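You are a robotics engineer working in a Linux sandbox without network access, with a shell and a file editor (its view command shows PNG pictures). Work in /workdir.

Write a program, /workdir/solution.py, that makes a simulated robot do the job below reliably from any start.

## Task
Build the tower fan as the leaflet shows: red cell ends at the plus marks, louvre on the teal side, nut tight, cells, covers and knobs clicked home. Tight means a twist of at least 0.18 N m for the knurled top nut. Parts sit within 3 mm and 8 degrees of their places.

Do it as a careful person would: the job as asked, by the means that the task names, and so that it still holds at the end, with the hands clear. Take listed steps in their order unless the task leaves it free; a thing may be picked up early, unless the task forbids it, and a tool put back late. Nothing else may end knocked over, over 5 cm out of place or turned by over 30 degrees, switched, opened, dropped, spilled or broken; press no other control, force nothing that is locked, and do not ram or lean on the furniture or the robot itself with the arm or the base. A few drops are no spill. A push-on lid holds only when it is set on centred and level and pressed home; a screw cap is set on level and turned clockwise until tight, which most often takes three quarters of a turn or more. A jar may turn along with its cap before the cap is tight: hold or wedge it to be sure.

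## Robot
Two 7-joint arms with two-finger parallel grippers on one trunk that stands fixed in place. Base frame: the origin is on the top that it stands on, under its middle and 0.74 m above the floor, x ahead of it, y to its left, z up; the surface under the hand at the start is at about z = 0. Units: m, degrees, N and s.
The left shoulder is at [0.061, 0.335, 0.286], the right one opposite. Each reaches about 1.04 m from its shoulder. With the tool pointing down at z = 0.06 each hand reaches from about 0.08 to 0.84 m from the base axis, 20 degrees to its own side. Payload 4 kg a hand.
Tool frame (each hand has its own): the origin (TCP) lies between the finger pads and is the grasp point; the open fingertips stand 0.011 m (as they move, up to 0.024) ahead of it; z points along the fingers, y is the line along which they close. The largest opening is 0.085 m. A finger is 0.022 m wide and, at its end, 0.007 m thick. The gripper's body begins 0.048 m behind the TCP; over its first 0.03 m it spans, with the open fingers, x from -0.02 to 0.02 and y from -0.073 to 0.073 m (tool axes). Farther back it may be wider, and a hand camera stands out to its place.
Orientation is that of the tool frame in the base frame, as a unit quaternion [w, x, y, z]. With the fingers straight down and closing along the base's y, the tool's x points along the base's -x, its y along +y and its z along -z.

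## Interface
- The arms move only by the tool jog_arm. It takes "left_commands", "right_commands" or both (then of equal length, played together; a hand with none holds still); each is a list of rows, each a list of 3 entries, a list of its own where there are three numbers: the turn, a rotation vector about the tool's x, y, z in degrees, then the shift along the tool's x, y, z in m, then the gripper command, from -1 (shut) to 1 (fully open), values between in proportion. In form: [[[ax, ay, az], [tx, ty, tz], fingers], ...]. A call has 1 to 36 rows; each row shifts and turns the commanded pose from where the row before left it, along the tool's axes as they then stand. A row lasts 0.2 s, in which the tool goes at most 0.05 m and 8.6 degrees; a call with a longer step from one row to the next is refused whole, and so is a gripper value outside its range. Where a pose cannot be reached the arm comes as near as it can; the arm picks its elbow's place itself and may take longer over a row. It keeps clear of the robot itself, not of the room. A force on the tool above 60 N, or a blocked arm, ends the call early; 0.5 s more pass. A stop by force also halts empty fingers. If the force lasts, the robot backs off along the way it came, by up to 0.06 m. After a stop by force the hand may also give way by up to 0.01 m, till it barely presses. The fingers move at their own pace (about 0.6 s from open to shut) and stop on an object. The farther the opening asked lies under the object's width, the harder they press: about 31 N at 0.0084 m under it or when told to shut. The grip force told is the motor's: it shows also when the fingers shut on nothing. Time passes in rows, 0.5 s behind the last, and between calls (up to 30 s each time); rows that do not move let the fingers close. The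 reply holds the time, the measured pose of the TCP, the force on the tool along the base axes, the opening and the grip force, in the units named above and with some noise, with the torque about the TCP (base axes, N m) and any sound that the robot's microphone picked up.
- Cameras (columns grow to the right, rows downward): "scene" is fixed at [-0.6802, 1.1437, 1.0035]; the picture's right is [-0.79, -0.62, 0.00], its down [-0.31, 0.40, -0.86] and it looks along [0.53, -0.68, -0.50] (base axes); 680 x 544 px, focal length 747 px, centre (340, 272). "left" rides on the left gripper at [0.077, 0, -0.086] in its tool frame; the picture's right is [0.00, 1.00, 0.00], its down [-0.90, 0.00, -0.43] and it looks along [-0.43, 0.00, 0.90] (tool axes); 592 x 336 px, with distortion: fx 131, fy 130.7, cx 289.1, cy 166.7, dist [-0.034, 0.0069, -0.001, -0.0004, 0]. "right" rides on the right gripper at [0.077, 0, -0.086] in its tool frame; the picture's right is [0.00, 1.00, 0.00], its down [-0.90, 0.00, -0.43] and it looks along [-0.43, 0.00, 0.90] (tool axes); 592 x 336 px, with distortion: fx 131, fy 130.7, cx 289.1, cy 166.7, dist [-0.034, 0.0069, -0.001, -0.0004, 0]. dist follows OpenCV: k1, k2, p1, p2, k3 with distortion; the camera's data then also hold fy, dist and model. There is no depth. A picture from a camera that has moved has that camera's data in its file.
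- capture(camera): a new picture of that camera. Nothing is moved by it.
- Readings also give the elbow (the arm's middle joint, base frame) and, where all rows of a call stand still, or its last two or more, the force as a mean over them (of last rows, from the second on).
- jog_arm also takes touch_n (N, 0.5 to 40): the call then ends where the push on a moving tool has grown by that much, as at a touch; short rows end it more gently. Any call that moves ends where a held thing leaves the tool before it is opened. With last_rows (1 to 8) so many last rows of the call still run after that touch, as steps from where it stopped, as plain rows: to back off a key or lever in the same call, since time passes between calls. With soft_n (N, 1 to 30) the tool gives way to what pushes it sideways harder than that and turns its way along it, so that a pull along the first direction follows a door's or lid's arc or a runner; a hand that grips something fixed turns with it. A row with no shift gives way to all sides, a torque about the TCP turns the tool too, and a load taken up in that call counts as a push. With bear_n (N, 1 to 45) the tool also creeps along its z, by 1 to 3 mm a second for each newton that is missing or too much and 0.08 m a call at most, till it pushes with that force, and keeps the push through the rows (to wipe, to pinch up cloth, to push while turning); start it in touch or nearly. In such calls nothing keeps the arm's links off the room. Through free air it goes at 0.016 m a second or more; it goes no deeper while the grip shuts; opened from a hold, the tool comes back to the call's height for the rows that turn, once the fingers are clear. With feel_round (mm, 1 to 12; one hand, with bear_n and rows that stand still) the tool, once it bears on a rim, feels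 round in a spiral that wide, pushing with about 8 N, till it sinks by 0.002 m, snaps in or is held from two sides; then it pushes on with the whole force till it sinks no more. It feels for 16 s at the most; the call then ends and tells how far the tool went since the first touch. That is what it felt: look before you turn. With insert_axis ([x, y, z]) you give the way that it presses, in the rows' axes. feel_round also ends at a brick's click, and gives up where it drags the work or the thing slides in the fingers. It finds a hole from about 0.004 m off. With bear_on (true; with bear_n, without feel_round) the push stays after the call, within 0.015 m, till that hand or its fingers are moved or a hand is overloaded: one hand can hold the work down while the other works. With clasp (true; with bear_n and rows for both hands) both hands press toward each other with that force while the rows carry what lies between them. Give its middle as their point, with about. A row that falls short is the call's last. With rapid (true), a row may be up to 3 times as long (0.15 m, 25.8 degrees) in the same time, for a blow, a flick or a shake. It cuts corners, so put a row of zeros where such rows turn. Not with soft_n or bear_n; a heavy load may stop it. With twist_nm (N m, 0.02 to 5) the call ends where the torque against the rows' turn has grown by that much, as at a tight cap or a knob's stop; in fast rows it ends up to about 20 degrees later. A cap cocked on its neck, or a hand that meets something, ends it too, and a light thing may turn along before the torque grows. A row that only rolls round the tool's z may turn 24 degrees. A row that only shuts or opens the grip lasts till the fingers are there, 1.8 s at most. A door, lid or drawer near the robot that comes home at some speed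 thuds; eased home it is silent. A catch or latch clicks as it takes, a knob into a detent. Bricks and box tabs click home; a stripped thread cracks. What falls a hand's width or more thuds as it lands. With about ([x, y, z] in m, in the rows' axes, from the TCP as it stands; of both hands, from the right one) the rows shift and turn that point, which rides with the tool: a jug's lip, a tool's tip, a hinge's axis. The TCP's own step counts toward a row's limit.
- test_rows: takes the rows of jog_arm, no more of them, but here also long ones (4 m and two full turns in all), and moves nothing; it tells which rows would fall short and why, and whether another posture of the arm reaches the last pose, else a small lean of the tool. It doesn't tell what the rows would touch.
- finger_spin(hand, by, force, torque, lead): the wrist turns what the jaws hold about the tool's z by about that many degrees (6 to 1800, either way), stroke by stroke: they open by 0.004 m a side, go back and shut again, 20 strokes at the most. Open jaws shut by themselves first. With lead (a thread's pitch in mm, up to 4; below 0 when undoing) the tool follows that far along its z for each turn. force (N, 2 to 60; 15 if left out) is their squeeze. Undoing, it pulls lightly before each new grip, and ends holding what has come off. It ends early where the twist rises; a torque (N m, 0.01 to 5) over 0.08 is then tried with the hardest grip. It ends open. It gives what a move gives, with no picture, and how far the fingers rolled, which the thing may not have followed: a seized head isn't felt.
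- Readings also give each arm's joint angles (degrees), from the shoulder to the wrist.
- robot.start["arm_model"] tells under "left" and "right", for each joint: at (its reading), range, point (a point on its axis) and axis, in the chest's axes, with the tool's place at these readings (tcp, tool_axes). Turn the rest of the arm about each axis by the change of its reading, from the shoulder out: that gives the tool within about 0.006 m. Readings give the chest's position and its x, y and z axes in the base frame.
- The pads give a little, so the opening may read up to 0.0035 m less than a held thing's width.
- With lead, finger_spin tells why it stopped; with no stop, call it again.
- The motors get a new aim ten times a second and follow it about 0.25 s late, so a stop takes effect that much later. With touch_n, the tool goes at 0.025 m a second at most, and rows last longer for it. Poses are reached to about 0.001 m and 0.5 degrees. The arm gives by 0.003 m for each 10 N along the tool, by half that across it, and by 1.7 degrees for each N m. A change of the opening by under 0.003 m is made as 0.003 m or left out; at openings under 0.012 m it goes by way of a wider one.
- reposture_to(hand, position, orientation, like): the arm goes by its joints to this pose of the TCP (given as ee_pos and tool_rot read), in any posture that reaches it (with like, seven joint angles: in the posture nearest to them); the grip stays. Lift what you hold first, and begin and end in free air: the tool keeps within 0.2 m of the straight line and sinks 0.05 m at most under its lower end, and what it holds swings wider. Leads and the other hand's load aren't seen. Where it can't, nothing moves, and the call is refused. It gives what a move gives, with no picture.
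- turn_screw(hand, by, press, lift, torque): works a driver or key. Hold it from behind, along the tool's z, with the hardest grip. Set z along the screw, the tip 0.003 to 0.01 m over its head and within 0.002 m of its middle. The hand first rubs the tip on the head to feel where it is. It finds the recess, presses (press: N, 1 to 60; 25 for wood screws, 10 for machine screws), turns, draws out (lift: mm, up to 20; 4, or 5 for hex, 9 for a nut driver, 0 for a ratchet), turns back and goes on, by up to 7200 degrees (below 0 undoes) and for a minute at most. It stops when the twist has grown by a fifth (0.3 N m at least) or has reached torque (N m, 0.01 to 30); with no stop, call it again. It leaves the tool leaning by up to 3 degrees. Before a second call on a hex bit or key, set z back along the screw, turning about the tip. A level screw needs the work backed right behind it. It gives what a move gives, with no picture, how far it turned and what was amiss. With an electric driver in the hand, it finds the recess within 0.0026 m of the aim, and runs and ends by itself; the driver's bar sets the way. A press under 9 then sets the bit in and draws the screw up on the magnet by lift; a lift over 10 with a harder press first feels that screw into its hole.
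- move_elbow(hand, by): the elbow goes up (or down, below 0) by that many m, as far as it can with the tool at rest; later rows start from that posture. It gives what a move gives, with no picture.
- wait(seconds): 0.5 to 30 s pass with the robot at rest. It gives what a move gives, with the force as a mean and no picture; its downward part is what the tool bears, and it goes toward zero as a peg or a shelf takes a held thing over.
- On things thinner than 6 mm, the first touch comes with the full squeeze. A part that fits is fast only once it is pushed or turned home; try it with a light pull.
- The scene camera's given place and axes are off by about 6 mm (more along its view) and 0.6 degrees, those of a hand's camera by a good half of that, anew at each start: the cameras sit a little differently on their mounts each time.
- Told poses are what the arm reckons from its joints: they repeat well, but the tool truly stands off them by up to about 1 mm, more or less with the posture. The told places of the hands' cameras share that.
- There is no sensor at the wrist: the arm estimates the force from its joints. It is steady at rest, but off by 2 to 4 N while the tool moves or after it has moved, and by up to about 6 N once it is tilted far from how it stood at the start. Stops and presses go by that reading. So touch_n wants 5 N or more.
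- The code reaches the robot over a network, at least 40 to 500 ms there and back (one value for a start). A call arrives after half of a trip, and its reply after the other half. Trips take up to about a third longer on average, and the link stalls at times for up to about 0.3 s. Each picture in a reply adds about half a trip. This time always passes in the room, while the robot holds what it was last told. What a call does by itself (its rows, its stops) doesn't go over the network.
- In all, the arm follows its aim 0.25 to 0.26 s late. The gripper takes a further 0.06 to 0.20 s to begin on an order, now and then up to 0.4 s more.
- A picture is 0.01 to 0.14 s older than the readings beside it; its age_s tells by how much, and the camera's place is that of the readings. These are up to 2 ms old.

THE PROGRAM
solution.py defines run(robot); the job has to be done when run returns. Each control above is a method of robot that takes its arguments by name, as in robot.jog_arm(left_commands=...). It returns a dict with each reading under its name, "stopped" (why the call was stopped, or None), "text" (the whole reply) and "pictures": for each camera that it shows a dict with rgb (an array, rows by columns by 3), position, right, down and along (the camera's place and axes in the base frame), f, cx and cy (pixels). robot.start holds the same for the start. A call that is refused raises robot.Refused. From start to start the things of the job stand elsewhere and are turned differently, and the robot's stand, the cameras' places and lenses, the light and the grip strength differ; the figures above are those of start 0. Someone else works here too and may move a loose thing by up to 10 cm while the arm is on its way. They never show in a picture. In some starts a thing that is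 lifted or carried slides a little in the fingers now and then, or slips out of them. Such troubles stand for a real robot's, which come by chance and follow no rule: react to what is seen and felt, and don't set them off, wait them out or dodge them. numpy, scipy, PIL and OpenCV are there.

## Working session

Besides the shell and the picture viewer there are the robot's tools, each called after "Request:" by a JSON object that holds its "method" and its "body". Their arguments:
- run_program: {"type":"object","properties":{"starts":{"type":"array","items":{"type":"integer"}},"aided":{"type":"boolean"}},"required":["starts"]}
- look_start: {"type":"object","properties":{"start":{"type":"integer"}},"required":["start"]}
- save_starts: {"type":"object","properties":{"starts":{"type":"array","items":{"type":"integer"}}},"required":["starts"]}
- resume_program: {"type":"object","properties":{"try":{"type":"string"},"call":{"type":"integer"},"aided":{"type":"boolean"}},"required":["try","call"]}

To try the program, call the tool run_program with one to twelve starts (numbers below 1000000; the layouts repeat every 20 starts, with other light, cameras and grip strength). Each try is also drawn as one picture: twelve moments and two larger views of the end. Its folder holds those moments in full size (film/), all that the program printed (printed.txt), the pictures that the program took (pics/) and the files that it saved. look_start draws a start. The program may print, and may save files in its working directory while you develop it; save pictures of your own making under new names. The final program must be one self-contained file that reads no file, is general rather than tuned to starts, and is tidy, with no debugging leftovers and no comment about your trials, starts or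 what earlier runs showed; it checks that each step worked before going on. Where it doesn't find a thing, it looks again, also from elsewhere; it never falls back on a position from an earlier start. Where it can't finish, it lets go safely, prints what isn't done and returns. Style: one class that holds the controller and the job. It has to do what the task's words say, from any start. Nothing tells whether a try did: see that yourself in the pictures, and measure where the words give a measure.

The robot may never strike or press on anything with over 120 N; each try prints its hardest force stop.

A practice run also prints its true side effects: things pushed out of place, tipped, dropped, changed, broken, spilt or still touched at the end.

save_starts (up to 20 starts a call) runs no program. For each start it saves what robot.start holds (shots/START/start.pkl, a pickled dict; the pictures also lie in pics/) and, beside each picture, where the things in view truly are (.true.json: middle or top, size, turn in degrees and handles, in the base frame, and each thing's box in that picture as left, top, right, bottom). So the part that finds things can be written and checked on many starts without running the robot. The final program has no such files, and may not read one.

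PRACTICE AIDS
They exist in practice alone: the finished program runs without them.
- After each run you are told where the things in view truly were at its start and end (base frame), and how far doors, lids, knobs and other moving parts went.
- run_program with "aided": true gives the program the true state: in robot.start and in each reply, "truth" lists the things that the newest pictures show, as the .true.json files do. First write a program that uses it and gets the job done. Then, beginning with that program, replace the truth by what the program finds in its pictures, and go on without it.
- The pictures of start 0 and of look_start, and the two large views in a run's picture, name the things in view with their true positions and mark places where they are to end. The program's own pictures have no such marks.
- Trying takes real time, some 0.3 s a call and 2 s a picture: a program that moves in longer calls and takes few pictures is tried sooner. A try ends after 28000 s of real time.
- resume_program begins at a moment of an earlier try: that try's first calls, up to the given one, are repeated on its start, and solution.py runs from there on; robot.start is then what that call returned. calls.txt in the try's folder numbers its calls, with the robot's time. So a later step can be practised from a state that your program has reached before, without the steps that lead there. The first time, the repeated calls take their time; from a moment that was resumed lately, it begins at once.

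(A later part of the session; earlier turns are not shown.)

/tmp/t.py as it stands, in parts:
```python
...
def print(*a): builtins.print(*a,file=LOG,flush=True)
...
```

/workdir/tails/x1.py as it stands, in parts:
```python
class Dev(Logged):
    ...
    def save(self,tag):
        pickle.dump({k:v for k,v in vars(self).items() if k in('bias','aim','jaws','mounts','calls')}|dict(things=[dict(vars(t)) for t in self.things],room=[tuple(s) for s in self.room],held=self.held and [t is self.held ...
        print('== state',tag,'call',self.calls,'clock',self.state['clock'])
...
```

View /workdir/v/a.png

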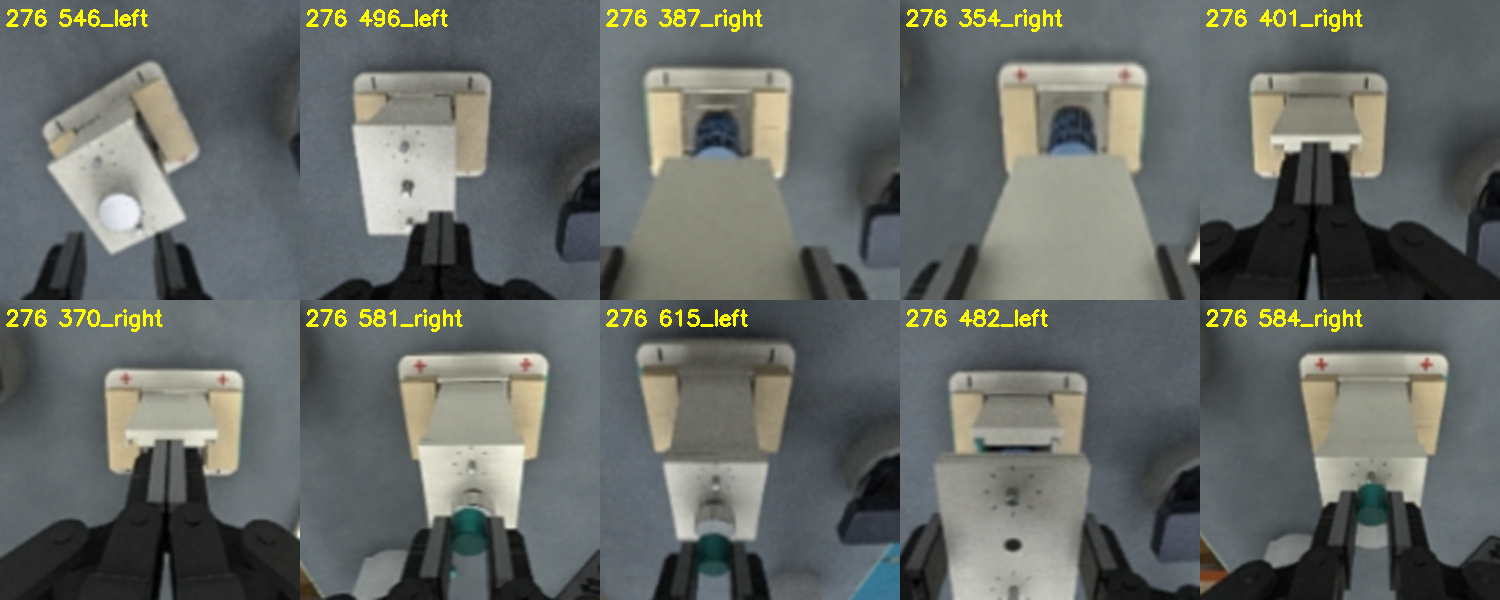

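View /workdir/runs/060_start276/film.png

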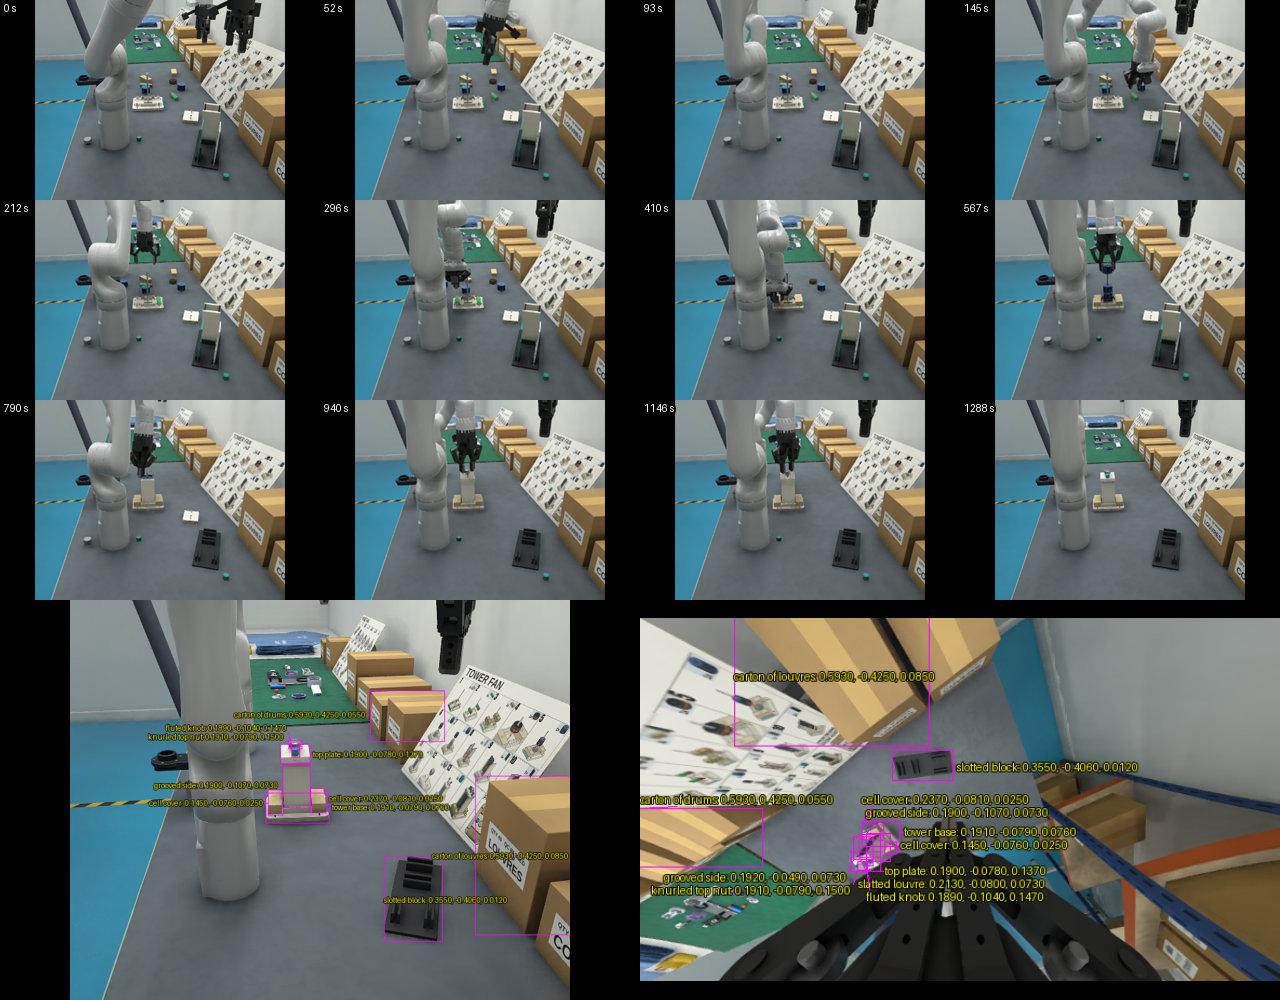

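```bash
cd /workdir && python - <<'E'
import glob,os,numpy as np,cv2
from PIL import Image
F=[f for f in sorted(glob.glob('runs/060_start276/pics/*.png'),key=lambda f:int(os.path.basename(f).split('_')[0])) if 'scene' not in f and 430<=int(os.path.basename(f).split('_')[0])<=490]
print(F)
A=[]
for f in F[-9:]:
    im=np.array(Image.open(f).convert('RGB'))[60:300,170:410]; im=cv2.resize(im,(480,480),interpolation=cv2.INTER_CUBIC)
    cv2.putText(im,os.path.basename(f)[:-4],(5,25),0,.7,(255,255,0),2); A.append(im)
while len(A)%3: A.append(np.zeros_like(A[0]))
Image.fromarray(np.vstack([np.hstack(A[i:i+3]) for i in range(0,len(A),3)])).save('v/a.png')
E
grep -n "NUT_TORQUE" solution.py | head -3
```

```text
['runs/060_start276/pics/432_right.png', 'runs/060_start276/pics/441_right.png', 'runs/060_start276/pics/449_right.png', 'runs/060_start276/pics/452_right.png', 'runs/060_start276/pics/462_right.png', 'runs/060_start276/pics/474_left.png', 'runs/060_start276/pics/482_left.png', 'runs/060_start276/pics/485_left.png']
1321:NUT_TORQUE_LIGHT, NUT_TORQUE_NEEDED, NUT_TORQUE = 0.07, 0.2, 0.25
2166:            twists.append(self.twist(hand, 120, NUT_TORQUE) if any(twists) else self.twist(hand, 360, NUT_TORQUE_LIGHT))
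2169:            if sum(twist > NUT_TORQUE_NEEDED for twist in twists) == 2:
```

View /workdir/v/a.png

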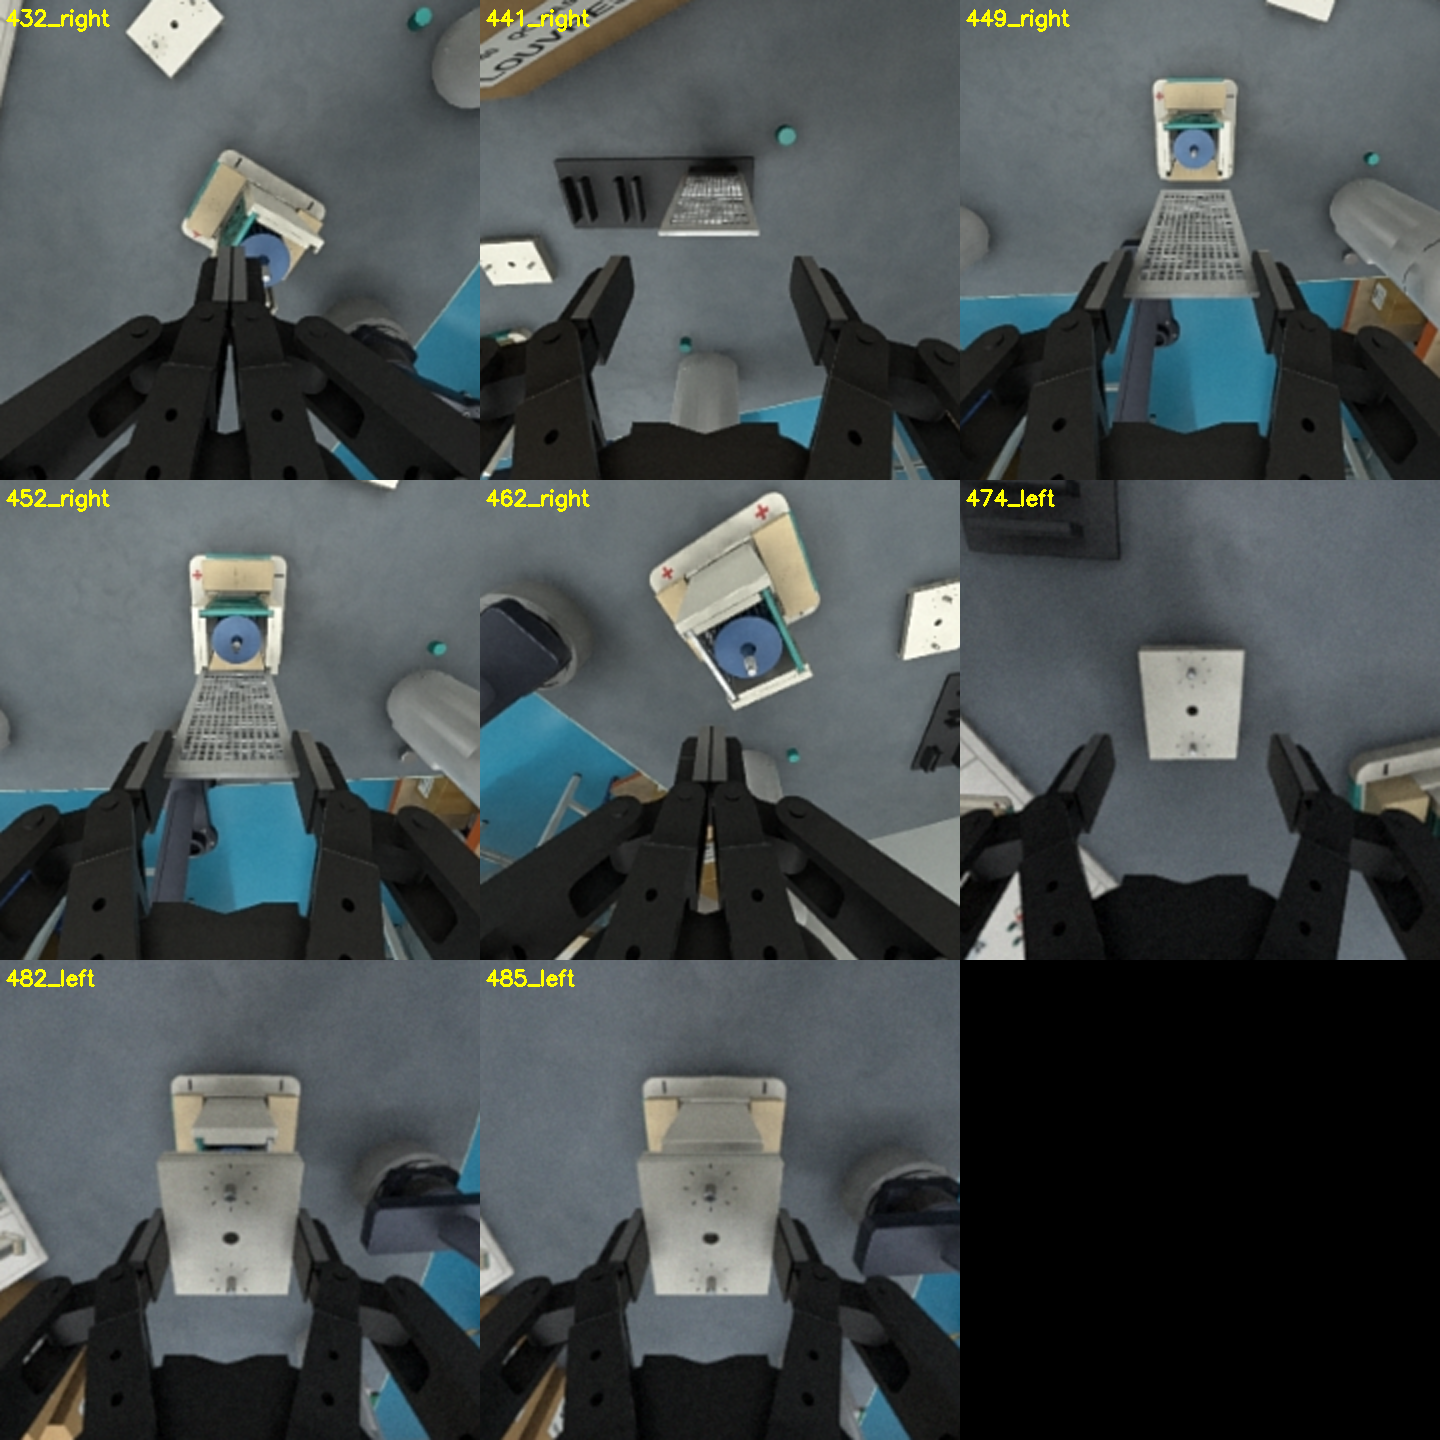

